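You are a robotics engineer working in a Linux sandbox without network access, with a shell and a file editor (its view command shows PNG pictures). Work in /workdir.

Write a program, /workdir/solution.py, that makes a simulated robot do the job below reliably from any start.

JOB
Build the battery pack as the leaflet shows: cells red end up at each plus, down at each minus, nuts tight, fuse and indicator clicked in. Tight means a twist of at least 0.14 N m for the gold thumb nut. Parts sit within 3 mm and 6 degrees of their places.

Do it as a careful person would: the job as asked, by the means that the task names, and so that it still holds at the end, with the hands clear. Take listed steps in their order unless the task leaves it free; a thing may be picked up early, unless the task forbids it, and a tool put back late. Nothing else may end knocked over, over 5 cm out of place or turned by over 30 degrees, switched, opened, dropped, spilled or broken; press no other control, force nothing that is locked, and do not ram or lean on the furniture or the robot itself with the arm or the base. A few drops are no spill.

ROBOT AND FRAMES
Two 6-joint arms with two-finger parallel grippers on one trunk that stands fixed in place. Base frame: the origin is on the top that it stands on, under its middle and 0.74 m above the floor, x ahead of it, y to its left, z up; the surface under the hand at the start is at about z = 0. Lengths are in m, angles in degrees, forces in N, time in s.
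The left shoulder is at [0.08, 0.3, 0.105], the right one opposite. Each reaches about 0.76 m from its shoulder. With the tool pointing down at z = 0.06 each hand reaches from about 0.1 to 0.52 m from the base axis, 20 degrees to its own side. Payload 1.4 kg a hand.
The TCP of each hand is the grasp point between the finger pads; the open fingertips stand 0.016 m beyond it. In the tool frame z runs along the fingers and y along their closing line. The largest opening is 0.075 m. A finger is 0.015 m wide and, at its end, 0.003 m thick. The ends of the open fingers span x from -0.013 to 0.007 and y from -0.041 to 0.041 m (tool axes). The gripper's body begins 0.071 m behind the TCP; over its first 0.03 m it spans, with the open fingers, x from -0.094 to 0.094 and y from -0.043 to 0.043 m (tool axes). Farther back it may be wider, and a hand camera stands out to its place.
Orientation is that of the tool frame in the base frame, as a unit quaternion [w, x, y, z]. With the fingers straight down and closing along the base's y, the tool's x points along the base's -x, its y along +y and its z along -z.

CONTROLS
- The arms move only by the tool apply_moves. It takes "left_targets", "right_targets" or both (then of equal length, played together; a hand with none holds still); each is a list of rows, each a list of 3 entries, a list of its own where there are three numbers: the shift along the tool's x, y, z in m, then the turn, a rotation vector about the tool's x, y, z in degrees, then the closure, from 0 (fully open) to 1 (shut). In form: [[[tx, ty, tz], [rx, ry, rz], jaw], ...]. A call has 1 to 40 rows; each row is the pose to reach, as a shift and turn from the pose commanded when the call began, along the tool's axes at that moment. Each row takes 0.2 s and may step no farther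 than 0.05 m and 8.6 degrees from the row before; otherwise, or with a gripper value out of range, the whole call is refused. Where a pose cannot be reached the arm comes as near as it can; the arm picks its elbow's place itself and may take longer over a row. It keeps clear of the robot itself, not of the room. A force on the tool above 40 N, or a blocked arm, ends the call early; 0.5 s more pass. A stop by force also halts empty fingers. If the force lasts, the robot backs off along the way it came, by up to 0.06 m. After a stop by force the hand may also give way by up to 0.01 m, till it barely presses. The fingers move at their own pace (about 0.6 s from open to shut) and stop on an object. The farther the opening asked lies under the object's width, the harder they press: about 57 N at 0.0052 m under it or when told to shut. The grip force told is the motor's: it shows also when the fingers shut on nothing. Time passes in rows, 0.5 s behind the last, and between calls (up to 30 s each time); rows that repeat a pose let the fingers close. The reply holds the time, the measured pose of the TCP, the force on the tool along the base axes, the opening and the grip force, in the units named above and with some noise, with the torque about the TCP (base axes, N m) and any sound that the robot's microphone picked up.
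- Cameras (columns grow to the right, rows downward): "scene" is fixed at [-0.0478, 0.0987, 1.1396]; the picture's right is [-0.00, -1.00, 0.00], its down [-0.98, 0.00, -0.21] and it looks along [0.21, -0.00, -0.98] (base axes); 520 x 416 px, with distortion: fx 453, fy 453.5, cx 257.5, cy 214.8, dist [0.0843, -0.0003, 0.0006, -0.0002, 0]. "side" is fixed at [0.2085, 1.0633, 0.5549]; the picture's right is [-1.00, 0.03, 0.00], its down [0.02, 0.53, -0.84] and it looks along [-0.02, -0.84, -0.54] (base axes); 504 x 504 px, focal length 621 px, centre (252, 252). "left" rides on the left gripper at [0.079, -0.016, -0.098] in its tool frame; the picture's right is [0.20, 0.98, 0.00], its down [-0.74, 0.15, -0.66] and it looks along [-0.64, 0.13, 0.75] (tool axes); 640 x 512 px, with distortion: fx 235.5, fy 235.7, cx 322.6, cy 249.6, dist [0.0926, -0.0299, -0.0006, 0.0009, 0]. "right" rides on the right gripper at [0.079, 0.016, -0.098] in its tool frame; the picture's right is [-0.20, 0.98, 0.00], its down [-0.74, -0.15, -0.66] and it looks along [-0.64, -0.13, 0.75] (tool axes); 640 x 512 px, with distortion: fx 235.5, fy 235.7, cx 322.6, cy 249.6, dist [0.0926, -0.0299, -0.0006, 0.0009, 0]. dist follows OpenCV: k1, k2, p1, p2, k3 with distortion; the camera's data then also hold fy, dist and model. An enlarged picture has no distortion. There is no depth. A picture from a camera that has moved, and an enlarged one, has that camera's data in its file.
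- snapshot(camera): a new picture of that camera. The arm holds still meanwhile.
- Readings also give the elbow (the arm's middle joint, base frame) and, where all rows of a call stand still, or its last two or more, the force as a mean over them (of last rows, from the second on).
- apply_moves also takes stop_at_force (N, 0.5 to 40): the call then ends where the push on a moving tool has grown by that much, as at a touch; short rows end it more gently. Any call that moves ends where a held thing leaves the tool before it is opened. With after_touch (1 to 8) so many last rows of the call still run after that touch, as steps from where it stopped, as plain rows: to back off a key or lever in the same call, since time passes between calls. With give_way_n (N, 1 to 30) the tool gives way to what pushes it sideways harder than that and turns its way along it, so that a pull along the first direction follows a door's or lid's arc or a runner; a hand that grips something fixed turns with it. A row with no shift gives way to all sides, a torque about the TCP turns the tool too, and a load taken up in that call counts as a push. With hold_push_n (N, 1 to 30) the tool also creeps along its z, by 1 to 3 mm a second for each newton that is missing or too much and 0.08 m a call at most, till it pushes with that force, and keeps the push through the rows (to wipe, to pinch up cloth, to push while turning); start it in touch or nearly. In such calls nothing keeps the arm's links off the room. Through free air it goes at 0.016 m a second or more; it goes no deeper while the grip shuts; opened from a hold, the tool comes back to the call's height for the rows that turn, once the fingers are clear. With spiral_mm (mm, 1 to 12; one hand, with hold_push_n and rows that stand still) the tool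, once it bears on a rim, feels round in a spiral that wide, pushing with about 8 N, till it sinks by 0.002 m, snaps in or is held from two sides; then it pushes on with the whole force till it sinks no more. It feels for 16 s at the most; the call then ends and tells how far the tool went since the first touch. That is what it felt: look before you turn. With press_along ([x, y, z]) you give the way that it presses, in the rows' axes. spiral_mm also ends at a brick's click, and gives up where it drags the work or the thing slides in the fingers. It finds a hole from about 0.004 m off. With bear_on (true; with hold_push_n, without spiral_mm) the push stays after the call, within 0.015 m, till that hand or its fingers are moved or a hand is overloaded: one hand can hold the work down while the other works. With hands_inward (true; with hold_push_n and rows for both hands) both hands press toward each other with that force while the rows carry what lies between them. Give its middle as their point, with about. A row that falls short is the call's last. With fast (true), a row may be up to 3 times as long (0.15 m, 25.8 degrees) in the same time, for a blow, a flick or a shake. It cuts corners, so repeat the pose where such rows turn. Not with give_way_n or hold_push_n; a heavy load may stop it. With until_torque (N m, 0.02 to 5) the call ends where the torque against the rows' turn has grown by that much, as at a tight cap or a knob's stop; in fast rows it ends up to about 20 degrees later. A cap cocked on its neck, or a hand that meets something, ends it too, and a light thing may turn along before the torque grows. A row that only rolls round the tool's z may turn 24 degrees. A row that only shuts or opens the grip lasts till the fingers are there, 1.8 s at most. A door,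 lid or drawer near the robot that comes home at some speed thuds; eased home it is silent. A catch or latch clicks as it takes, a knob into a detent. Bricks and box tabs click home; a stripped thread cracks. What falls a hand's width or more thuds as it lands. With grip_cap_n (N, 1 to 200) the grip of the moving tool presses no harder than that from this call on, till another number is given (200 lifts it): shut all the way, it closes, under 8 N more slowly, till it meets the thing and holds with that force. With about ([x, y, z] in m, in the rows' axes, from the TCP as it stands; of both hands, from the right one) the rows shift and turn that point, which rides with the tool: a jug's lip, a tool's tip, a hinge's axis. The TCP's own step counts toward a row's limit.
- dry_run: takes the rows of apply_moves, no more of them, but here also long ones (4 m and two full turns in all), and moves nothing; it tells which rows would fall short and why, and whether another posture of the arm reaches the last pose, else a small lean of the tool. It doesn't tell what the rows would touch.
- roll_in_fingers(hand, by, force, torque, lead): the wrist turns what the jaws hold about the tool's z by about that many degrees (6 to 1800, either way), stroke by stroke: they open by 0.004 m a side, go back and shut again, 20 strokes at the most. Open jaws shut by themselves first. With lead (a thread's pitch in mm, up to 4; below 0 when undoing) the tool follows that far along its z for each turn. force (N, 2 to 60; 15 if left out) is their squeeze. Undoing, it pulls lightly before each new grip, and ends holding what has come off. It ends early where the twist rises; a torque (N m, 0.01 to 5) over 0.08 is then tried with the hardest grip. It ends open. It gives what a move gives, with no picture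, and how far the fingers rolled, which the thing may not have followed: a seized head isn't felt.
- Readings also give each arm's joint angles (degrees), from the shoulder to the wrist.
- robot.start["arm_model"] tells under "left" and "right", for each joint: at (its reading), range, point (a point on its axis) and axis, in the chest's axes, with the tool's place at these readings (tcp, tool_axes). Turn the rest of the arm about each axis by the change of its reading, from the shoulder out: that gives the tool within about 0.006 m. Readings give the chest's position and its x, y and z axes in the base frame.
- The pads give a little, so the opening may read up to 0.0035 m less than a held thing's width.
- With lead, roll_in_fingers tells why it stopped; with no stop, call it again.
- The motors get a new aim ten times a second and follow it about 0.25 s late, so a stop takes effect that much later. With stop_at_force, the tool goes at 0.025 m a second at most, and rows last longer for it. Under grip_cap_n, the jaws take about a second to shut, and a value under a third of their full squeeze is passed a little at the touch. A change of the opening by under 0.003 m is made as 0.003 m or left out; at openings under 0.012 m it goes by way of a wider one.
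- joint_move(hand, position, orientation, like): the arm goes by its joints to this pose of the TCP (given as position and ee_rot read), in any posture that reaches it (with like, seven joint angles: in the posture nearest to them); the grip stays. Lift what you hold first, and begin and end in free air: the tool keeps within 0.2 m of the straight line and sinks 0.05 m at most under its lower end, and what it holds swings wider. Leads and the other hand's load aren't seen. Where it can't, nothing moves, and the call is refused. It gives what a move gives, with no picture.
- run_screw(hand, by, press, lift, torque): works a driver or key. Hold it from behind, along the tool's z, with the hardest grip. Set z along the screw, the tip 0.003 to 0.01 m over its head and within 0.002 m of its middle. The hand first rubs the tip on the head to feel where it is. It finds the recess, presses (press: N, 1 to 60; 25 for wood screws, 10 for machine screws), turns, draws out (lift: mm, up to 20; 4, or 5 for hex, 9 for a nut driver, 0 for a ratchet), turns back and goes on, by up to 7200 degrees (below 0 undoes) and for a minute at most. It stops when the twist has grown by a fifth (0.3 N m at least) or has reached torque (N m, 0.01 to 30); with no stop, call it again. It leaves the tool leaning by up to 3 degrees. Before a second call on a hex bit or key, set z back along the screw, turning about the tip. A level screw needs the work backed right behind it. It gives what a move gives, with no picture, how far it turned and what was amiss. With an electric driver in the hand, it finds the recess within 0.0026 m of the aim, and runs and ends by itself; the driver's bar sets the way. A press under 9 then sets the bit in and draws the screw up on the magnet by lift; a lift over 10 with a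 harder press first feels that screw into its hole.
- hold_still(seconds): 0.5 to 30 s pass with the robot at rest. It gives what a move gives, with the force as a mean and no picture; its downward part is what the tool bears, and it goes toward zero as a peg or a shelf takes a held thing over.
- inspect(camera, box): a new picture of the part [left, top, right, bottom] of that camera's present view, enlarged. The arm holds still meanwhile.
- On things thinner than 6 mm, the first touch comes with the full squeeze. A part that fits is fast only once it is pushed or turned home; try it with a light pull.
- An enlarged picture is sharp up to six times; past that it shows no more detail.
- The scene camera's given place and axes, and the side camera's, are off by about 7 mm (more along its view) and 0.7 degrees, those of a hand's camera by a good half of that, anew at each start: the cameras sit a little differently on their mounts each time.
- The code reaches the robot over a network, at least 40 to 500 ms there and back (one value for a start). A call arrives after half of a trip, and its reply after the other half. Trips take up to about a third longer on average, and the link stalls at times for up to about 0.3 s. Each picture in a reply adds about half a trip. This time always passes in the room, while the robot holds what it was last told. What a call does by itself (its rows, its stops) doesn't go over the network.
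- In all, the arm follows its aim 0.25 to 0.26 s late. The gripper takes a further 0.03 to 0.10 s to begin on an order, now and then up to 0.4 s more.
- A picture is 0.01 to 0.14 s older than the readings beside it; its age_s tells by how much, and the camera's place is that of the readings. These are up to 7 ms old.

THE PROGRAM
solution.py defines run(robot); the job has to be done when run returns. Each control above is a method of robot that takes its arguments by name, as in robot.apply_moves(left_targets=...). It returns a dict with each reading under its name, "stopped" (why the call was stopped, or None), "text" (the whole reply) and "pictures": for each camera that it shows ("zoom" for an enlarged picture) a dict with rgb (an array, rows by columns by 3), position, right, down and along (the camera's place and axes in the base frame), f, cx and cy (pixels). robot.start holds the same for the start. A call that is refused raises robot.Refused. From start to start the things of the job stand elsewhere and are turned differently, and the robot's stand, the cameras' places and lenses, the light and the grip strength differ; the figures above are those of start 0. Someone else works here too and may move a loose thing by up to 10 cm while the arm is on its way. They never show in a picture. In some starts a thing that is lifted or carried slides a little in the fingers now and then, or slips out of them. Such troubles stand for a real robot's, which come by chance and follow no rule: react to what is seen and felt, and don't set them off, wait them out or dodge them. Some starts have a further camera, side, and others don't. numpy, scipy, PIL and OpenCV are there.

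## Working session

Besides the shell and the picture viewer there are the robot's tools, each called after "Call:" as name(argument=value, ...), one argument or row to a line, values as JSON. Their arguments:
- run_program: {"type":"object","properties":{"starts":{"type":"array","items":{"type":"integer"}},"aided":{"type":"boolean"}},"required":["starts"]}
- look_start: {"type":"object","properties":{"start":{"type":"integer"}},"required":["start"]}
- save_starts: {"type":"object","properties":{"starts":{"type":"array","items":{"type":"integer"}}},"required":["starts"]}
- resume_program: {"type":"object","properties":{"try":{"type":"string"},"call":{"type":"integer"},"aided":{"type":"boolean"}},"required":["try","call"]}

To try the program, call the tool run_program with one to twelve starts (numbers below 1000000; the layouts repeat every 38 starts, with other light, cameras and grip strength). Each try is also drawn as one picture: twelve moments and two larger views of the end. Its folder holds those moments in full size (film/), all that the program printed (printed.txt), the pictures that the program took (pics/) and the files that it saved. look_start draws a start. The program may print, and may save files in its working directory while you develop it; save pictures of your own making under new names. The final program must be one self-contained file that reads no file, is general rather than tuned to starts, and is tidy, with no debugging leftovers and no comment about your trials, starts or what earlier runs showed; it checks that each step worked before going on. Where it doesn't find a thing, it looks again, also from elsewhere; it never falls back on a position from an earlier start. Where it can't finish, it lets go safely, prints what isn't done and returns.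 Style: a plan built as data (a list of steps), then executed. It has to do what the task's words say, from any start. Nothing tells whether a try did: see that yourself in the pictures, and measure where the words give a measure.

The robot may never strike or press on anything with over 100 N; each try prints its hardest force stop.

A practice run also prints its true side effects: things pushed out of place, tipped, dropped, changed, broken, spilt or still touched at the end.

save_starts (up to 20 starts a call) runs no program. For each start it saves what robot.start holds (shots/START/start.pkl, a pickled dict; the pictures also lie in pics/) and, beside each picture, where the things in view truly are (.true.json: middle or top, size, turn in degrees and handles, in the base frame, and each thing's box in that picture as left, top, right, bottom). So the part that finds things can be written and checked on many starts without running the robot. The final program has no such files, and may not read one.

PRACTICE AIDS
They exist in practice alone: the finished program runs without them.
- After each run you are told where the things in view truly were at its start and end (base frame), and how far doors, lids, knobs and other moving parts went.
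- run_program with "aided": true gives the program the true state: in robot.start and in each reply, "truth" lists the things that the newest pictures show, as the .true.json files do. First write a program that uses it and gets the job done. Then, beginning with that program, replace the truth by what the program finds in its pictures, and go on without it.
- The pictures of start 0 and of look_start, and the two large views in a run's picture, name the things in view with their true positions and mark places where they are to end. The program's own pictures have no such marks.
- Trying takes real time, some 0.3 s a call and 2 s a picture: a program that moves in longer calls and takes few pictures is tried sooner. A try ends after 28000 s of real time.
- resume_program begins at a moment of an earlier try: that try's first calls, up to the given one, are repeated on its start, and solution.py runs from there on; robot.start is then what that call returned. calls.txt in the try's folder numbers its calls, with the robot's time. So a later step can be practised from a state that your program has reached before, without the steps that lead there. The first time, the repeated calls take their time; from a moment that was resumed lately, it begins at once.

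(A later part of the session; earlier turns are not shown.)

```bash
cd /workdir; cat src/j_work.py; cat src/f_bench.py
```

```text
from i_find import *

# -------------------------------------------------------------- the handwork

SEEN, HIDDEN, MISSING = "seen", "hidden", "missing"


class Moved(Trouble):
    """A thing is not quite where the plan took it to be."""


def doubts_about(thing):
    """How far a thing may have gone since it was last seen: a little, or more."""
    if isinstance(thing.parent, Arm):
        A = adjoint(inv(thing.T) @ pose((0, 0, 0.008)))
        return [A @ spread_of(*sizes) @ A.T for sizes in (((1.2, 0.4, 1.2), (1, 2, 1)), ((4, 0.6, 4), (2, 10, 2)))]
    R = thing.pose[:3, :3]
    yaw = 0.01 if thing.kind.round and abs(R[2, 2]) > 0.9 else 1
    if thing.step:
        return [spread_of(0.3, (0.3, 0.3, 0.2 * yaw), R), spread_of((0.7, 0.7, 3), (2, 2, 0.5 * yaw), R)]
    return [spread_of((1.5, 1.5, 0.3), (0.3, 0.3, 1.5 * yaw), R), spread_of((10, 10, 1.5), (1.5, 1.5, 12 * yaw), R)]


def box_round(points, margin):
    return np.vstack([points + margin, points - margin])


class Hands:
    """Takes parts up, passes them on and puts them down, looking at each stage."""

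    def __init__(self, bench, eyes):
        self.bench, self.eyes = bench, eyes

    def look(self, arm, things, points=None, untouched=()):
        """Measure things with a hand's camera, and tell for each whether it is seen, hidden or missing."""
        view = self.eyes.close_up(arm.side, corners_of(things) if points is None else points, 0.014)
        found = []
        for thing in things:
            if thing.kind is BASE:
                self.eyes.follow_pack(view, *doubts_about(thing))
            fit = self.eyes.measure(view, thing, doubts_about(thing)[:1 if thing in untouched or thing.kind is BASE else 2])
            found.append(HIDDEN if fit.count < 25 else SEEN if shows(fit, thing) else MISSING)
            thing.missed_at = thing.middle if found[-1] == MISSING and thing.parent is None else None
        return found

    def park(self, arm):
        if np.abs(arm.q - PARKED).max() > 6:
            self.bench.travel(arm, PARKED)

    def go(self, arm, T, opening=None):
        q = arm.readings_for(T)
        if arm.chain.room(q) < 0.3:
            raise Moved(f"the {arm.side} arm doesn't reach")
        self.bench.travel(arm, q, opening)

    def visit(self, arm, things, unlike=()):
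        """Take an arm to where its camera sees things well; False if there is no such place."""
        for _ in range(3):
            try:
                self.bench.travel(arm, self.eyes.vantage(arm, things, unlike))
                return True
            except Trouble:
                self.back_off(arm)
        return False

    def back_off(self, arm):
        """Draw a hand straight back from whatever it is close to."""
        for _ in range(3):
            aims = [arm.pose, raised(arm.pose, 0.025), backed(arm.pose, 0.025)]
            q = arm.readings_for(np.array(aims))
            room = self.bench.own_room(arm, q, arm.opening) + [0.001, 0.002, 0] - (arm.chain.room(q) < [-9, 0.5, 0.5])
            if room[0] > 0.012 or room.argmax() == 0:
                return
            try:
                arm.glide(aims[room.argmax()], 0.006)
            except Trouble:
                return

    def sight(self, arm, thing):
        """Look at the part that a hand is about to take, till it is seen to keep still; a hidden one is left to the fingers."""
        first = before = carry(thing.pose, thing.shape.corners)
        held = isinstance(thing.parent, Arm)
        for _ in range(6):
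            found = self.look(arm, [thing], untouched=[thing] * held)[0]
            if found == HIDDEN or found == MISSING and held:
                return
            if found == MISSING:
                break
            now = carry(thing.pose, thing.shape.corners)
            if np.linalg.norm(now - first, axis=1).max() > 0.014:
                raise Moved(f"the {thing.kind.name} lies a little elsewhere")
            if np.linalg.norm(now - before, axis=1).max() < 0.002:
                return
            before = now
        if not held:
            self.bench.lose(thing)
        raise Trouble(f"the {thing.kind.name} is not where it was")

    def grasp(self, hold, thing, away, way):
        """Come in on a part from so far away, and shut the fingers on it."""
        arm = hold.arm

        def tool(distance):
            return away(thing.pose @ hold.grasp, distance)

        self.go(arm, tool(way), hold.opening)
        self.sight(arm, thing)
        arm.glide(tool(0.02), 0.008)
        arm.settle(tool(0.02), within=0.001, tries=2)
        self.sight(arm, thing)
        arm.glide(tool(0), 0.005)
        arm.settle(tool(0), within=0.0009, tries=3)
        arm.set_jaws(0, grip_cap_n=15 if hold.grip.rough else 200)
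        if not (arm.width > 0.007 if hold.grip.rough else -0.0045 < arm.width - hold.grip.width < 0.003):
            width = in_mm(arm.width)
            arm.set_jaws(hold.opening)
            arm.glide(away(arm.pose, way), 0.008)
            self.bench.misgivings.append((arm, hold.grip))
            thing.examined = False
            thing.loosen(doubts_about(thing)[1])
            raise Trouble(f"the fingers shut to {width} mm on the {thing.kind.name}")
        pads, meant = pose((0, 0, 0.016 - hold.grip.depth)), inv(hold.grasp)
        slip = offset(pads, inv(arm.pose) @ thing.pose @ hold.grasp @ pads) * [1, 0, 1, 0, 1, 0]
        T = nudge(pads, slip) @ inv(pads) @ meant
        A = adjoint(inv(T) @ pads)
        thing.reset(T, A @ spread_of((0.7, 0.3, 0.7), (1, 1.5, 1)) @ A.T, arm)
        arm.held, arm.grip = thing, copy.copy(hold.grip)
        if hold.grip.rough:
            arm.grip.width = arm.width

    def check_grip(self, arm):
        thing = arm.held
        if arm.width < arm.grip.width - 0.006:
            self.bench.lose(thing)
            raise Trouble(f"the {thing.kind.name} has slipped out")

    def check_held(self, arm):
        self.check_grip(arm)
        if not arm.grip.rough:
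            self.look(arm, [arm.held])

    def release(self, arm, parent=None):
        arm.held.attach(parent)
        arm.held = None
        arm.set_jaws(arm.grip.width + JAW_SPARE)

    def take(self, hold, thing):
        arm = hold.arm
        self.park(self.bench.other(arm))
        self.grasp(hold, thing, raised, HOVER)
        arm.glide(raised(arm.pose, 0.008 if hold.grip.rough else HOVER), 0.006)
        self.check_held(arm)

    def stand(self, hold, thing):
        """Put a held part down on the table."""
        arm, place = hold.arm, hold.place @ hold.twin
        self.park(self.bench.other(arm))
        self.go(arm, raised(hold.tool, HOVER))
        self.check_held(arm)
        tool = place @ inv(thing.T)
        arm.glide(raised(tool, 0.008), 0.008)
        arm.settle(raised(tool, 0.008), within=0.001, tries=2)
        arm.glide(raised(tool, -0.005), 0.003)
        self.release(arm)
        thing.reset(shifted(place, (thing.pose - place)[:3, 3] * [1, 1, 0]), 2 * doubts_about(thing)[0])
        arm.glide(raised(arm.pose, HOVER), 0.006)
        if arm.grip.rough:
            thing.examined = False
            raise Moved(f"the {thing.kind.name} was moved to where it can be gripped")
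        self.sight(arm, thing)

    def put_away(self, arm):
        """Stand a held part on a free spot."""
        thing = arm.held
        planner, node = Planner(self.bench, thing), (arm, arm.grip_now())
        self.stand(not arm.grip.rough and planner.on_table(node, node)[1] or planner.letting_go(*node), thing)

    def move_aside(self, thing):
        """Take a part by whatever grip there is, and put it on a free spot."""
        planner = Planner(self.bench, thing)
        holds = planner.first_holds([*thing.kind.grips, *thing.kind.edge_grips, *planner.rough_grips()])
        if holds:
            self.take(min(holds, key=lambda hold: hold.cost), thing)
            self.put_away(thing.parent)

    def pass_on(self, give, take, thing):
        """Pass a held part to the other hand."""
        giver, taker = give.arm, take.arm
        self.park(taker)
        self.go(giver, give.tool)
        self.check_held(giver)
        self.grasp(take, thing, backed, AIR_BACK)
        giver.held = None
        giver.set_jaws(give.opening)
        giver.glide(backed(giver.pose, AIR_BACK), 0.008)
        self.check_held(taker)

    def fetch(self, things, seat, lift, firm):
        """Bring one of the things into a hold from which it can be seated; gives that hold and the thing."""
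        for _ in range(12):
            holds, thing = self.first_chain(things, seat, lift, firm)
            things = [thing]
            if not isinstance(thing.parent, Arm):
                self.take(holds[0], thing)
            elif holds[0].grip.rough:
                self.put_away(thing.parent)
            elif len(holds) == 2:
                return holds[1], thing
            elif holds[1].in_air:
                self.pass_on(holds[1], holds[2], thing)
            else:
                self.stand(holds[1], thing)
        raise Trouble(f"the {things[0].kind.name} does not come into a good grip")

    def first_chain(self, things, seat, lift, firm):
        """The holds for the first of the things that can be brought to the seat, if need be close by the robot itself.

        Where there are none, the part is to be looked at again, and after that it is moved."""
        for self.bench.berth, thing in itertools.product(BERTHS, things):
            try:
                return Planner(self.bench, thing).chain(seat, lift, firm), thing
            except Trouble as trouble:
                failure = trouble
        thing = things[0]
        thing.examined, thing.baffling = False, not thing.baffling
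        if not thing.baffling and not thing.parent:
            self.move_aside(thing)
        raise failure
from scipy import ndimage

from e_arm import *

# --------------------------------------------- the bench: room and routes

FAR, ALOOF = 0.03, 0.045
JOINT_ROOM = 2.0
PARKED = np.array([-60.0, -32, 108, 80, 90, 0])
BERTHS = (0.009, 0.003, -0.003)
UPPER_ARM_RADII = np.array([46, 44, 40, 38, 36, 36, 36]) * MM
POLE = Shape([turned(0, 0, [(0, 45), (95, 45)], "none", 10),
              Solid(np.vstack([ring(0, 0, 90, 28, 8), ring(-190, 0, 620, 28, 8)]), "none")])
TURRET = Shape([Solid(np.vstack([oblong(-9, 0, 0, 58, 248), oblong(0, 0, 61, 84, 180)]), "none"), block(0, 0, 0, 5, 76, 204, "none"),
                turned(0, 0, [(0, 42), (105, 58), (140, 42)], "none", 12)])

GRID = 0.01
GROUND = np.stack(np.meshgrid(np.arange(0, 0.8, GRID), np.arange(-1, 1, GRID), [0.0], indexing="ij"), -1)[:, :, 0]


class Terrain:
    """Heights over the ground's grid, as one obstacle."""

    def __init__(self, heights):
        free = heights[..., None] < np.arange(GRID / 2, 0.5, GRID)
        self.field = ndimage.distance_transform_edt(free, GRID) - GRID / 2
        self.half = np.array(free.shape) * GRID / 2
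        self.middle = GROUND[0, 0] + self.half

    def distance(self, points, far):
        cells = ((points - GROUND[0, 0]) / GRID + [0.5, 0.5, 0]).astype(int)
        return np.minimum(self.field[tuple(np.clip(cells, 0, np.array(self.field.shape) - 1).T)], far)


def backdrop(foot):
    """The heights of a slope, like a leaflet's, that begins so far ahead."""
    return np.clip((GROUND[..., 0] - foot) * 1.63, 0, 0.27)


def ball_chain(joints, count=(7, 7, 3)):
    """Balls along an arm's upper arm, forearm and wrist: their middles and radii."""
    middles = [joints[..., k:k + 1, :] + np.linspace(0, 1, n)[:, None] * (joints[..., k + 1:k + 2, :] - joints[..., k:k + 1, :])
               for k, n in enumerate(count)]
    return np.concatenate(middles, -2), np.repeat(LINK_RADII, count)


def nearest(points, radii, obstacles):
    """For each batch of balls (first axis), its least room from the obstacles, up to FAR."""
    room = np.full(len(points), FAR)
    low, high = points.min(1), points.max(1)
    reach = FAR + float(np.max(radii))
    for shape, T in obstacles:
        middle, half = carry(T, shape.middle), np.abs(T[:3, :3]) @ shape.half + reach
        near = ((low < middle + half) & (high > middle - half)).all(1)
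        if near.any():
            d = shape.distance(carry(inv(T), points[near].reshape(-1, 3)), reach).reshape(-1, points.shape[1])
            room[near] = np.minimum(room[near], (d - radii).min(1))
    return room


def from_balls(points, radii, middles, sizes):
    d2 = (points ** 2).sum(-1)[..., None] - 2 * points @ np.swapaxes(middles, -1, -2) + (middles ** 2).sum(-1)[..., None, :]
    return ((np.sqrt(np.maximum(d2, 0)) - sizes).min(-1) - radii).min(-1)


def spread_over(T, points):
    return points @ np.swapaxes(T[:, :3, :3], 1, 2) + T[:, None, :3, 3]


class Bench:
    """The arms, the things round them, and the room between them."""

    def __init__(self, robot):
        self.robot = robot
        self.belief = Belief()
        self.arms = [Arm(robot, self.belief, side) for side in ("left", "right")]
        self.things, self.lost = [], {}
        self.clutter = Terrain(np.maximum(backdrop(0.4), 0.085 * (GROUND[..., 0] > 0.05)))
        self.bare = np.zeros(GROUND.shape[:2], bool)
        self.berth, self.misgivings = BERTHS[0], []
        self.rng = np.random.default_rng(0)

    def other(self, arm):
        return self.arms[arm is self.arms[0]]

    def add(self, kind, T, spread):
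        """A thing is found: a new one, or one that was lost."""
        for thing in reversed(self.lost):
            if thing.kind is kind:
                thing.reset(T, spread)
                self.things += [thing] + self.lost.pop(thing)
                return thing
        self.things.append(Thing(self.belief, kind, T, spread))
        return self.things[-1]

    def lose(self, thing):
        """Forget where a thing is; what is fitted to the base goes with it."""
        for arm in self.arms:
            if arm.held is thing:
                arm.held = None
        thing.step, thing.examined = None, False
        self.lost[thing] = self.pack()[1:] if thing.kind is BASE else []
        self.things = [other for other in self.things if other is not thing and other not in self.lost[thing]]

    def pack(self):
        return self.all_of(BASE) + [thing for thing in self.things if thing.step]

    def all_of(self, kind):
        return [thing for thing in self.things if thing.kind is kind]

    def feet(self):
        return [(TURRET, arm.ends(arm.faults)[0] @ pose(arm.chain.foot)) for arm in self.arms]

    def obstacles(self, without=()):
        """What the arms keep clear of; a lost pack counts where it last was."""
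        things = self.things + [thing for base in self.lost if base.kind is BASE for thing in [base] + self.lost[base]]
        return [(POLE, pose()), (self.clutter, pose())] + [(thing.shape, thing.pose) for thing in things if thing not in without]

    def self_room(self, arm, q, skin):
        """The room between points on a tool and the robot's body or its own arm, as the robot reckons it from the readings q."""
        joints, T = arm.chain.links(q)
        points = spread_over(T, skin)
        return np.minimum(nearest(points, self.berth, [(POLE, pose())] + [(TURRET, pose(each.chain.foot)) for each in self.arms]),
                          from_balls(points[:, ::2], self.berth, ball_chain(joints)[0][:, :7], UPPER_ARM_RADII))

    def room(self, arm, q, opening, obstacles, load=None, mate=None):
        """The least room (m) round an arm at each of the readings q.

        load is the kind and pose of a part in its tool, mate the other arm's readings and opening."""
        q = np.atleast_2d(q)
        joints, T = arm.posture(q)
        skin, margins = hand_skin(arm.side, opening)
        if load is not None:
            skin = np.vstack([skin, carry(load[1], load[0].skin)])
            margins = np.r_[margins, np.zeros(len(load[0].skin))]
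        points = spread_over(T, skin)
        balls, radii = ball_chain(joints)
        rooms = [(points[..., 2] - margins).min(1), nearest(points, self.berth - 0.004, self.feet()), self.self_room(arm, q, skin)]
        rooms += [(np.abs(q - barred).max(1) - BAR) * MM for barred in arm.barred]
        if mate is not None:
            other = self.other(arm)
            its_joints, its_tool = other.posture(mate[0])
            obstacles = obstacles + [(hand_shape(other.side, mate[1]), its_tool)]
            its_balls, its_skin = ball_chain(its_joints)[0], carry(its_tool, hand_skin(other.side, mate[1])[0][::4])
            aloof = np.minimum(np.arange(len(radii)) * ALOOF / 4, ALOOF)
            rooms += [from_balls(points[:, ::4], 0, its_balls, radii + aloof), from_balls(balls, radii + aloof, its_skin, np.zeros(1)),
                      from_balls(balls, radii + ALOOF / 2, its_balls, radii)]
        rooms += [nearest(points, margins, obstacles), nearest(balls[:, 3:], radii[3:] + 0.006, obstacles)]
        return np.min(rooms, 0)

    def own_room(self, arm, q, opening):
        load = None if arm.held is None else (arm.held.kind, arm.held.T)
        other = self.other(arm)
        return self.room(arm, q, opening, self.obstacles([arm.held]), load, (other.q, other.opening))

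    def free_spots(self, kind):
        """Places on the bare table where a part may be stood."""
        spots = GROUND[1::2, 1::2][ndimage.binary_erosion(self.bare, iterations=3)[1::2, 1::2]]
        spots = spots[(spots[:, 0] > 0.1) & (spots[:, 0] < 0.47)]
        room = nearest(spots[:, None] + 0.004 * Z, np.array([kind.shape.half[:2].max() + 0.02]), self.obstacles() + self.feet())
        return spots[room > 0.02][:, :2]

    def leg(self, arm, a, b):
        """Readings at short steps from a to b."""
        T = arm.chain.tool(np.linspace(a, b, 5))
        length = sum(max(far / 0.012, turn / 4.0) for far, turn in map(gap, T, T[1:]))
        return np.linspace(a, b, math.ceil(length) + 2)

    def routes(self, start, goal):
        """Chains of readings from start to goal, the plain ones first."""
        def raised(q, by):
            return q + by * np.array([0, -1, 0.12, 0.25, 0, 0])

        lifts = (0, 3, 7, 12, 20, 30)
        for a, b in sorted(((a, b) for a in lifts for b in lifts), key=lambda ab: sum(ab) + 0.3 * abs(ab[0] - ab[1])):
            yield [start, raised(start, a), raised(goal, b), goal]
        for _ in range(250):
            a, b = self.rng.choice(lifts, 2)
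            via = start + self.rng.uniform(0.2, 0.8, 6) * (goal - start)
            via[1:4] = self.rng.uniform([-45, 70, 30], [15, 125, 85])
            first, last = (raised(q, by) + self.rng.normal(0, by / 4, 6) for q, by in ((start, a), (goal, b)))
            yield [start, first, via, last, goal]

    def route(self, arm, goal, opening, wanted=0.016):
        """Readings from here to the goal that keep clear of everything, and the room at each."""
        ends = np.array([arm.q, goal])
        tips, rooms = arm.chain.tool(ends), self.own_room(arm, ends, opening)
        legs, limits = {}, arm.chain.limits

        def slack(a, b):
            key = a.tobytes() + b.tobytes()
            if key not in legs:
                q = self.leg(arm, a, b)
                T, room = arm.chain.tool(q), self.own_room(arm, q, opening)
                way = np.linalg.norm(
                    (T[:, None, :3] - tips[:, :3]) * [0.04, 0.04, 0.04, 1], axis=(2, 3))
                need = np.minimum((np.minimum(rooms, wanted) - 0.0015 + 0.15 * way).min(1), wanted)
                legs[key] = (q, room, (room - need).min())
            return legs[key]

        best = (-np.inf, None)
        for chain in self.routes(arm.q, goal):
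            chain[1:-1] = [np.clip(q, limits[:, 0] + JOINT_ROOM, limits[:, 1] - JOINT_ROOM) if np.abs(q - end).max() > 1e-9 else end
                           for q, end in zip(chain[1:-1], [chain[0]] * (len(chain) - 3) + [chain[-1]])]
            pairs = [(a, b) for a, b in zip(chain, chain[1:]) if a is not b]
            least = np.inf
            for a, b in sorted(pairs, key=lambda ab: np.abs(ab[0] - ab[1]).max()):
                least = min(least, slack(a, b)[2])
                if least <= best[0]:
                    break
            else:
                best = (least, [slack(a, b) for a, b in pairs])
                if least >= 0:
                    break
        if best[0] < -0.007:
            raise Trouble(f"no clear way for the {arm.side} arm")
        return best[1]

    def paced(self, arm, legs):
        """The aims, one a row, along the legs of a route: close together where there is little room."""
        aims = []
        for q, room, _ in legs:
            T = arm.chain.tool(q)
            pace = np.clip(1.6 * np.minimum(room[1:], room[:-1]), 0.012, ROW_SHIFT)
            rows = np.r_[0, np.cumsum([max(far / step, turn / min(ROW_TURN, 350 * step))
                                       for (far, turn), step in zip(map(gap, T, T[1:]), pace)])]
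            share = np.interp(np.linspace(0, rows[-1], math.ceil(rows[-1] + 1e-6) + 1), rows, np.linspace(0, 1, len(q)))
            aims += list(arm.chain.tool(q[0] + np.outer(share[1:], q[-1] - q[0])))
        return aims

    def travel(self, arm, goal, opening=None):
        """Take an arm to the readings goal by a clear way that the robot agrees to."""
        arm.take_aim()
        wide = arm.opening if opening is None else int(round(opening / MM))
        wide = arm.opening if arm.held is None and wide < arm.opening - 25 else wide
        for _ in range(5):
            aims = self.paced(arm, self.route(arm, goal, wide))
            while not (balks := arm.balks_at(aims[:arm.in_one_call(aims)])):
                if opening is not None:
                    arm.jaw = float(np.clip(1 - opening / FULL_OPENING, 0, 1))
                arm.trim, count = np.zeros(6), arm.in_one_call(aims)
                arm.follow(aims[:count])
                del aims[:count]
                if not aims:
                    return
            arm.barred += balks[::3]
            if np.abs(balks[-1] - goal).max() < BAR:
                arm.barred.append(goal)
                break
        raise Trouble(f"the robot itself is in the {arm.side} arm's way")
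```

```bash
cd /workdir; cat src/l_job.py; cat dev/rough.py dev/ld.py; grep -n "BRIDGE" src/c_parts.py
```

```text
from k_seat import *

# ----------------------------------------------------------------- the plan

class Step:
    """One line of the plan: an action on the part of a kind whose seat is a pose on another part.

    Heights over the seat (mm): clear of the pack, the mouth where the part enters, and where it may be let go,
    give or take the spare. play is how far it may be to the side and still enter."""

    def __init__(self, text, action, kind, on, seat, clear=0, mouth=0, let_go=0, spare=2.5, play=1.0):
        self.text, self.action, self.kind, self.on, self.seat = text, action, kind, on, seat
        self.firm = action == "click_in"
        self.clear, self.mouth, self.let_go, self.spare, self.play = (v * MM for v in (clear, mouth, let_go, spare, play))


def make_plan():
    cell = dict(clear=73, mouth=14, let_go=2, play=1.2)
    nut_height = PLATE_TOP + CELL_LENGTH + BRIDGE_HEIGHT
    plan = [Step(f"cell red end up at plus {k + 1}", "seat", CELL, BASE, at(x, 0, PLATE_TOP), **cell)
            for k, x in enumerate(POCKETS[::2])]
    plan += [Step(f"cell red end down at minus {k + 1}", "seat", CELL, BASE, at(x, 0, PLATE_TOP + CELL_LENGTH, rot(X, 180)), **cell)
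             for k, x in enumerate(POCKETS[1::2])]
    plan += [Step("spacer over the cells", "seat", SPACER, BASE, at(0, 0, POST_TOP), 54, 44, 1, play=0.8),
             Step("bridge on the cells", "seat", BRIDGE, BASE, at(0, 0, PLATE_TOP + CELL_LENGTH), 30, 19, 1, play=0.8)]
    plan += [Step(f"nut {k + 1} on its stud", "screw_on", NUT, BASE, at(STUDS[k], 0, nut_height), 21, 9, 5.5, 2.0, 0.8) for k in (0, 1)]
    plan += [Step("both nuts tight", "tighten", NUT, BASE, None),
             Step("fuse clicked in", "click_in", FUSE, BRIDGE, at(FUSE_X, 0, BRIDGE_HEIGHT - FUSE_PINS), 19, 7, 3.5, 0.3, 0.5),
             Step("indicator clicked in", "click_in", INDICATOR, BRIDGE, at(INDICATOR_X, 0, BRIDGE_HEIGHT - INDICATOR_PLUG),
                  19, 6, 3.5, 0.3, 0.6)]
    return plan


OUTLOOKS = (-60, 45, -10, 85, -100, 20, -35)
TRIES = 12


class Job:
    """Carries the steps out, and recovers from what goes wrong."""

    def __init__(self, robot):
        self.robot = robot
        self.bench = Bench(robot)
        self.eyes = Eyes(self.bench)
        self.finder, self.hands = Finder(self.bench, self.eyes), Hands(self.bench, self.eyes)
        self.mapped = self.oriented = False

    def swing_to(self, angle):
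        for arm in self.bench.arms:
            q = np.r_[angle, PARKED[1:]]
            if np.abs(arm.q - q).max() > 6 and (angle == PARKED[0] or self.bench.own_room(arm, q, arm.opening)[0] > 0):
                self.bench.travel(arm, q)

    def survey(self):
        """Look over the bench with the arms here and there, till nothing is missing."""
        bench, eyes, finder = self.bench, self.eyes, self.finder
        views, first = [], []
        if not self.mapped:
            first = [copy.copy(eyes.lenses["scene"])]
            first[0].name, first[0].arms = "scene", finder.arms_in("scene")
        for k, angle in enumerate(OUTLOOKS):
            self.swing_to(angle)
            views.append(finder.prepared(eyes.panorama("scene")))
            if k == 0 and self.mapped:
                self.recheck(views[0])
            if k or self.mapped:
                finder.search(views[-2:] if bench.all_of(BASE) else views)
            for name in eyes.cameras:
                if k and name != "scene" and finder.missing():
                    finder.search([finder.prepared(eyes.panorama(name))])
            if not any(kind.grips or kind is BASE or k < 2 and not self.mapped for kind in finder.missing()):
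                break
        wanting = [kind.name for kind in finder.missing() if kind not in FIXTURES]
        if bench.all_of(BASE) and not self.mapped:
            finder.map_clutter(views + first)
            self.mapped = finder.disturbed = True
        if wanting:
            finder.mirages.clear()
            print("not found:", ", ".join(wanting))

    def recheck(self, view):
        """Forget the loose things that a view shows to have gone."""
        for thing in list(self.bench.things):
            if thing.parent is None and thing.kind not in FIXTURES:
                fit = self.eyes.fit(view, thing, doubts_about(thing)[0])
                if fit.count >= 25 and fit.score < 0.45:
                    self.bench.lose(thing)

    def get_bearings(self):
        """Let each arm learn its faults from two views of the base, or of what is nearer to it."""
        bench = self.bench
        for arm in bench.arms:
            self.hands.park(bench.other(arm))
            marks = [thing for thing in bench.things if thing.kind in (BASE, TRAY, SPACER)]
            mark = min(marks, key=lambda thing: np.linalg.norm(thing.pose[:3, 3] - arm.chain.foot) - 0.25 * (thing.kind is BASE))
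            places, checked = [], False
            for _ in range(2):
                if self.hands.visit(arm, [mark], places):
                    places.append(arm.camera.pose[:3, 3])
                    checked = checked or self.eyes.check_fingers(arm)
                    if self.hands.look(arm, [mark])[0] == MISSING and mark.kind is BASE:
                        bench.lose(mark)
                        raise Trouble("the base is not where it was")
        self.oriented = True

    def examine(self, thing):
        """See from close by how a part lies, from another side than the last time."""
        bench = self.bench
        for arm in sorted(bench.arms, key=lambda arm: np.linalg.norm(thing.pose[:3, 3] - arm.chain.foot)):
            self.hands.park(bench.other(arm))
            if self.hands.visit(arm, [thing], thing.seen_from):
                thing.seen_from = [arm.camera.pose[:3, 3]]
                view = self.finder.prepared(self.eyes.close_up(arm.side, corners_of([thing]), 0.05))
                fit = self.eyes.fit(view, thing, doubts_about(thing)[1])
                bench.lose(thing)
                if thing not in self.finder.search([view]):
                    if fit.score < FINE_FIT or fit.count < 25:
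                        self.finder.mirages.append((thing.kind, thing.pose))
                        raise Trouble(f"the {thing.kind.name} is not where it was")
                    self.finder.take_in(thing.kind, view, fit)
                break
        thing.examined = True

    def look_in_seat(self, step):
        """See whether a part that was lost over its seat has got into it."""
        bench = self.bench
        thing = bench.add(step.kind, pose(), np.eye(6))
        thing.reset(raised(step.seat, step.let_go / 2), spread_of((0.6, 0.6, 2.5), (1, 1, 0.3)), bench.all_of(step.on)[0])
        found = HIDDEN
        for arm in bench.arms:
            self.hands.park(bench.other(arm))
            if found == HIDDEN and self.hands.visit(arm, [thing, thing.parent]):
                found = self.hands.look(arm, bench.pack() + [thing], box_round(corners_of([thing]), 0.03), [thing])[-1]
        if found == SEEN:
            thing.step = thing.bound_for = step
        else:
            bench.lose(thing)

    def take_stock(self, step):
        """Make sure that the base and the parts for a step are known, and that the arms have their bearings."""
        bench = self.bench
        for thing in list(bench.lost):
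            bound_for, thing.bound_for = thing.bound_for, None
            if bound_for and bench.all_of(bound_for.on) and not self.fitted_by(bound_for):
                self.look_in_seat(bound_for)
        if any(kind in (BASE, step.kind) for kind in self.finder.missing()) or bench.lost or not self.mapped:
            self.survey()
        if not bench.all_of(BASE):
            raise Trouble("the base is not to be found")
        if not self.oriented:
            self.get_bearings()

    def loose(self, kind):
        """The parts of a kind that are still to be fitted: one in hand, else first those most in the way."""
        bench = self.bench
        things = [thing for thing in bench.all_of(kind) if not thing.step]
        if not things:
            raise Trouble(f"no {kind.name} is to be found")
        base = bench.all_of(BASE)[0]
        return [thing for thing in things if thing.parent] or sorted(
            things, key=lambda thing: gap(thing.pose, base.pose)[0] + 0.15 * self.finder.over(TRAY, thing.pose[:3, 3]))

    def fitted_by(self, step):
        return next((thing for thing in self.bench.all_of(step.kind) if thing.step and np.allclose(thing.step.seat, step.seat)), None)

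    def bring_in(self, step):
        """Fetch a part and lower it into its seat, still held."""
        things = self.loose(step.kind)
        if not things[0].examined and not things[0].parent:
            self.examine(things[0])
        hold, thing = self.hands.fetch(things, self.bench.all_of(step.on)[0].pose @ step.seat, step.clear, step.firm)
        seating = Seating(self.hands, step, thing, hold.arm)
        seating.insert(hold.twin)
        return seating

    def seat(self, step):
        if not self.fitted_by(step):
            seating = self.bring_in(step)
            seating.leave()
            seating.confirm()
        thing = self.fitted_by(step)
        if abs(thing.T[2, 3] - step.seat[2, 3]) > 0.003:
            thing.attach(None)
            thing.step = None
            raise Trouble(f"the {thing.kind.name} sits too high")

    def screw_on(self, step):
        if not self.fitted_by(step):
            seating = self.bring_in(step)
            arm, nut, grasp = seating.arm, seating.thing, inv(seating.thing.T)
            seating.expect(seating.height())
            arm.held = None
            Screwing(self.hands, nut).catch_thread(arm, grasp)
            arm.set_jaws(0.036)
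            arm.glide(raised(arm.pose, 0.025), 0.006)
            seating.confirm()
        Screwing(self.hands, self.fitted_by(step)).run_down()

    def tighten(self, step):
        """Tighten the nuts by turns, so that the bridge stays level, till neither gives."""
        nuts, firm = [Screwing(self.hands, nut) for nut in self.bench.all_of(step.kind) if nut.step], []
        if len(nuts) < 2:
            raise Trouble("a nut is not on its stud")
        for nut in nuts[::-1] * 10:
            firm.append(nut.tighten())
            if firm[-2:] == [True, True]:
                return
        raise Trouble("the nuts do not come tight")

    def click_in(self, step):
        thing = self.fitted_by(step)
        if thing:
            seating = Seating(self.hands, step, thing, self.bench.arms[0])
            seating.seat = step.seat @ min(thing.kind.twins, key=lambda twin: gap(step.seat @ twin, thing.T)[1])
            seating.press_on_top()
        else:
            seating = self.bring_in(step)
            seating.leave(0 if seating.clicked else 0.002)
        seating.confirm()
        if seating.height() > (0.0022 if seating.clicked else 0.0008) or not (seating.clicked or thing):
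            raise Trouble(f"the {step.kind.name} has not clicked in")

    def recover(self):
        """Free the hands, see what they still hold, and find what is lost."""
        for arm in self.bench.arms:
            arm.rest()
            if arm.held and arm.width < arm.grip.width - 0.006:
                self.bench.lose(arm.held)
            if not arm.held:
                arm.set_jaws(max(arm.width + 0.012, 0.036) if arm.width < 0.05 else arm.width, grip_cap_n=200)
        for arm in sorted(self.bench.arms, key=lambda arm: bool(arm.held)):
            self.hands.back_off(arm)

    def carry_out(self, step):
        """Try a step till it is done; a part that keeps failing in the hand is put down and taken anew."""
        failure, self.bench.berth, self.bench.misgivings, in_hand = None, BERTHS[0], [], 0
        for arm in self.bench.arms:
            arm.barred.clear()
        for _ in range(TRIES):
            try:
                if failure:
                    self.recover()
                    holders = [arm for arm in self.bench.arms if arm.held]
                    in_hand = in_hand + (not isinstance(failure, Moved)) if holders else 0
                    if in_hand > 2:
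                        self.hands.put_away(holders[0])
                self.take_stock(step)
                return getattr(self, step.action)(step)
            except (Trouble, self.robot.Refused) as trouble:
                failure = trouble
                print(f"{step.text}: {trouble}")
        raise Trouble(str(failure))

    def clear_hands(self):
        """Put down what is still held, and take both arms out of the way."""
        self.recover()
        try:
            for arm in self.bench.arms:
                if arm.held:
                    self.hands.put_away(arm)
        finally:
            for arm in self.bench.arms:
                self.hands.park(arm)


def run(robot):
    job, steps = Job(robot), make_plan()
    try:
        while steps:
            job.carry_out(steps[0])
            print("done:", steps.pop(0).text)
    except Trouble as trouble:
        print("gave up:", trouble)
    finally:
        if steps:
            print("not done:", "; ".join(step.text for step in steps))
        try:
            job.clear_hands()
        except (Trouble, robot.Refused) as trouble:
            print("the hands could not be cleared:", trouble)
"""python3 dev/rough.py: offline test of moving parts aside"""
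import sys,glob,time; sys.path.insert(0,'/workdir/dev')
from ld import *
def patch(j):
    for t in j.bench.things: t.__dict__.setdefault('baffling',False); t.__dict__.setdefault('faint',False); t.__dict__.setdefault('missed_at',None)
    for a in j.bench.arms: a.moved_to(PARKED.copy()); a.barred=[]; a.heard=''
def names(c): return M._name(c[0])+''.join(('~' if g.in_air else '_')+M._name(t) for g,t in zip(c[1:-1:2],c[2::2]))
def plan(j,th,step):
    b=j.bench
    for b.berth in BERTHS:
        try: return Planner(b,th).chain(b.all_of(step.on)[0].pose@step.seat,step.clear,step.firm)
        except Trouble as e: pass
def trial(j,th,step,tag):
    b=j.bench; t=time.time(); c=plan(j,th,step); p0=th.middle.copy(); T0=th.pose.copy()
    if c and not c[0].grip.rough: print(tag,(p0*1000).round(),'proper',names(c),'%.0fs'%(time.time()-t),flush=True); return
    if not c:
        p=Planner(b,th); hs=p.first_holds([*th.kind.grips,*th.kind.edge_grips,*p.rough_grips()])
        if not hs: print(tag,(p0*1000).round(),'NO HOLD',flush=True); return
        c=[min(hs,key=lambda h:h.cost)]; tag+=' baffled'
    h=c[0]; arm=h.arm
    arm.moved_to(arm.readings_for(raised(h.tool,0.008 if h.grip.rough else HOVER))); arm.width=h.grip.width
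    th.reset(inv(h.grasp),np.eye(6)*1e-8,arm); arm.held,arm.grip=th,h.grip
    p=Planner(b,th); node=(arm,arm.grip_now()); t1=time.time()
    try:
        put=not h.grip.rough and p.on_table(node,node)[1] or p.letting_go(*node)
        legs=b.route(arm,arm.readings_for(raised(put.tool,HOVER)),arm.opening)
    except Trouble as e: print(tag,(p0*1000).round(),'FAIL',e,flush=True); return
    top=max(arm.chain.tool(q)[:,2,3].max() for q,_,_ in legs); t2=time.time()-t1
    th.reset(put.place@put.twin,np.eye(6)*1e-8); arm.held=None; arm.moved_to(PARKED.copy())
    tip=angle(T0[2,:3],th.pose[2,:3]); c2=plan(j,th,step) if tip<20 else None
    print(tag,(p0*1000).round(),'berth %.3f'%b.berth,arm.side,'rough'*h.grip.rough,'w %.1f'%(h.grip.width*1000),'->',(th.middle*1000).round(),'moved %.0f tipped %.0f turn %.0f top %.0f'%(np.linalg.norm(th.middle-p0)*1000,tip,gap(h.tool,put.tool)[1],top*1000),'then',c2 and names(c2)+' rough'*c2[0].grip.rough,'%.0fs %.0fs'%(t2,time.time()-t),flush=True)
if __name__=='__main__':
  if len(sys.argv)==1:
    for run,k in (('055_start94',5),('055_start85',11),('055_start75',11),('055_start66',11),('055_start72',11),('055_start76',12),('053_start67',11)):
        j=job(glob.glob('/workdir/runs/%s/s%d_*.pkl'%(run,k))[0]); patch(j); step=make_plan()[k]
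        trial(j,j.loose(step.kind)[0],step,run)
  else:
    k,seed,n,r=map(int,sys.argv[1:5]); where=sys.argv[5]; rng=np.random.default_rng(seed)
    files=sorted(glob.glob('/workdir/runs/05[35]_*/s%d_*.pkl'%k)); step=make_plan()[k]
    for i in range(n):
        f=files[rng.integers(len(files))]; j=job(f); patch(j); b=j.bench; b.misgivings=[]
        th=j.loose(step.kind)[0]
        if th.parent: continue
        for _ in range(2000):
            a=rng.uniform(-100,100); z=0
            p={'foot':b.feet()[rng.integers(2)][1][:2,3]+rng.uniform(.04,.12)*rot(Z,a)[:2,0],'any':rng.uniform([.1,-.35],[.45,.35]),'far':rng.uniform([.42,-.35],[.55,.35])}.get(where)
            if p is None:
                on=b.all_of({'rest':REST,'tray':TRAY,'plate':BASE,'bridge':BRIDGE,'holder':HOLDER}[where])[0]
                p=carry(on.pose,on.shape.middle+on.shape.half*rng.uniform(-.9,.9,3))[:2]; z=on.pose[2,3]+{'rest':.006,'tray':.016,'plate':.008,'bridge':.01,'holder':.01}[where]+.0003
            T=flat(*p,z,rng.uniform(0,360))@step.kind.rests[r]
            pts=carry(T,step.kind.skin)
            if p[0]>.05 and nearest(pts[None],np.zeros(1),b.obstacles([th]))[0]>0 and nearest(pts[None],np.zeros(1),b.feet())[0]>-0.004: break
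        th.reset(T,np.eye(6)*1e-8); trial(j,th,step,f.split('/')[3])
import sys,os,types,pickle
os.chdir('/tmp')
src=open('/workdir/solution.py').read()
M=types.ModuleType('M'); sys.modules['M']=M; exec(compile(src,'solution.py','exec'),M.__dict__)
globals().update({k:v for k,v in M.__dict__.items() if not k.startswith('__') and k!='print'})
os.chdir('/workdir')
class R:
    n=0;t=0
def job(path): return M.load(path,R())
11:CELL_LENGTH, BRIDGE_HEIGHT = 65.0, 10.0
101:    top = BRIDGE_HEIGHT
161:BASE, CELL, SPACER, BRIDGE = base_kind(), cell_kind(), spacer_kind(), bridge_kind()
```

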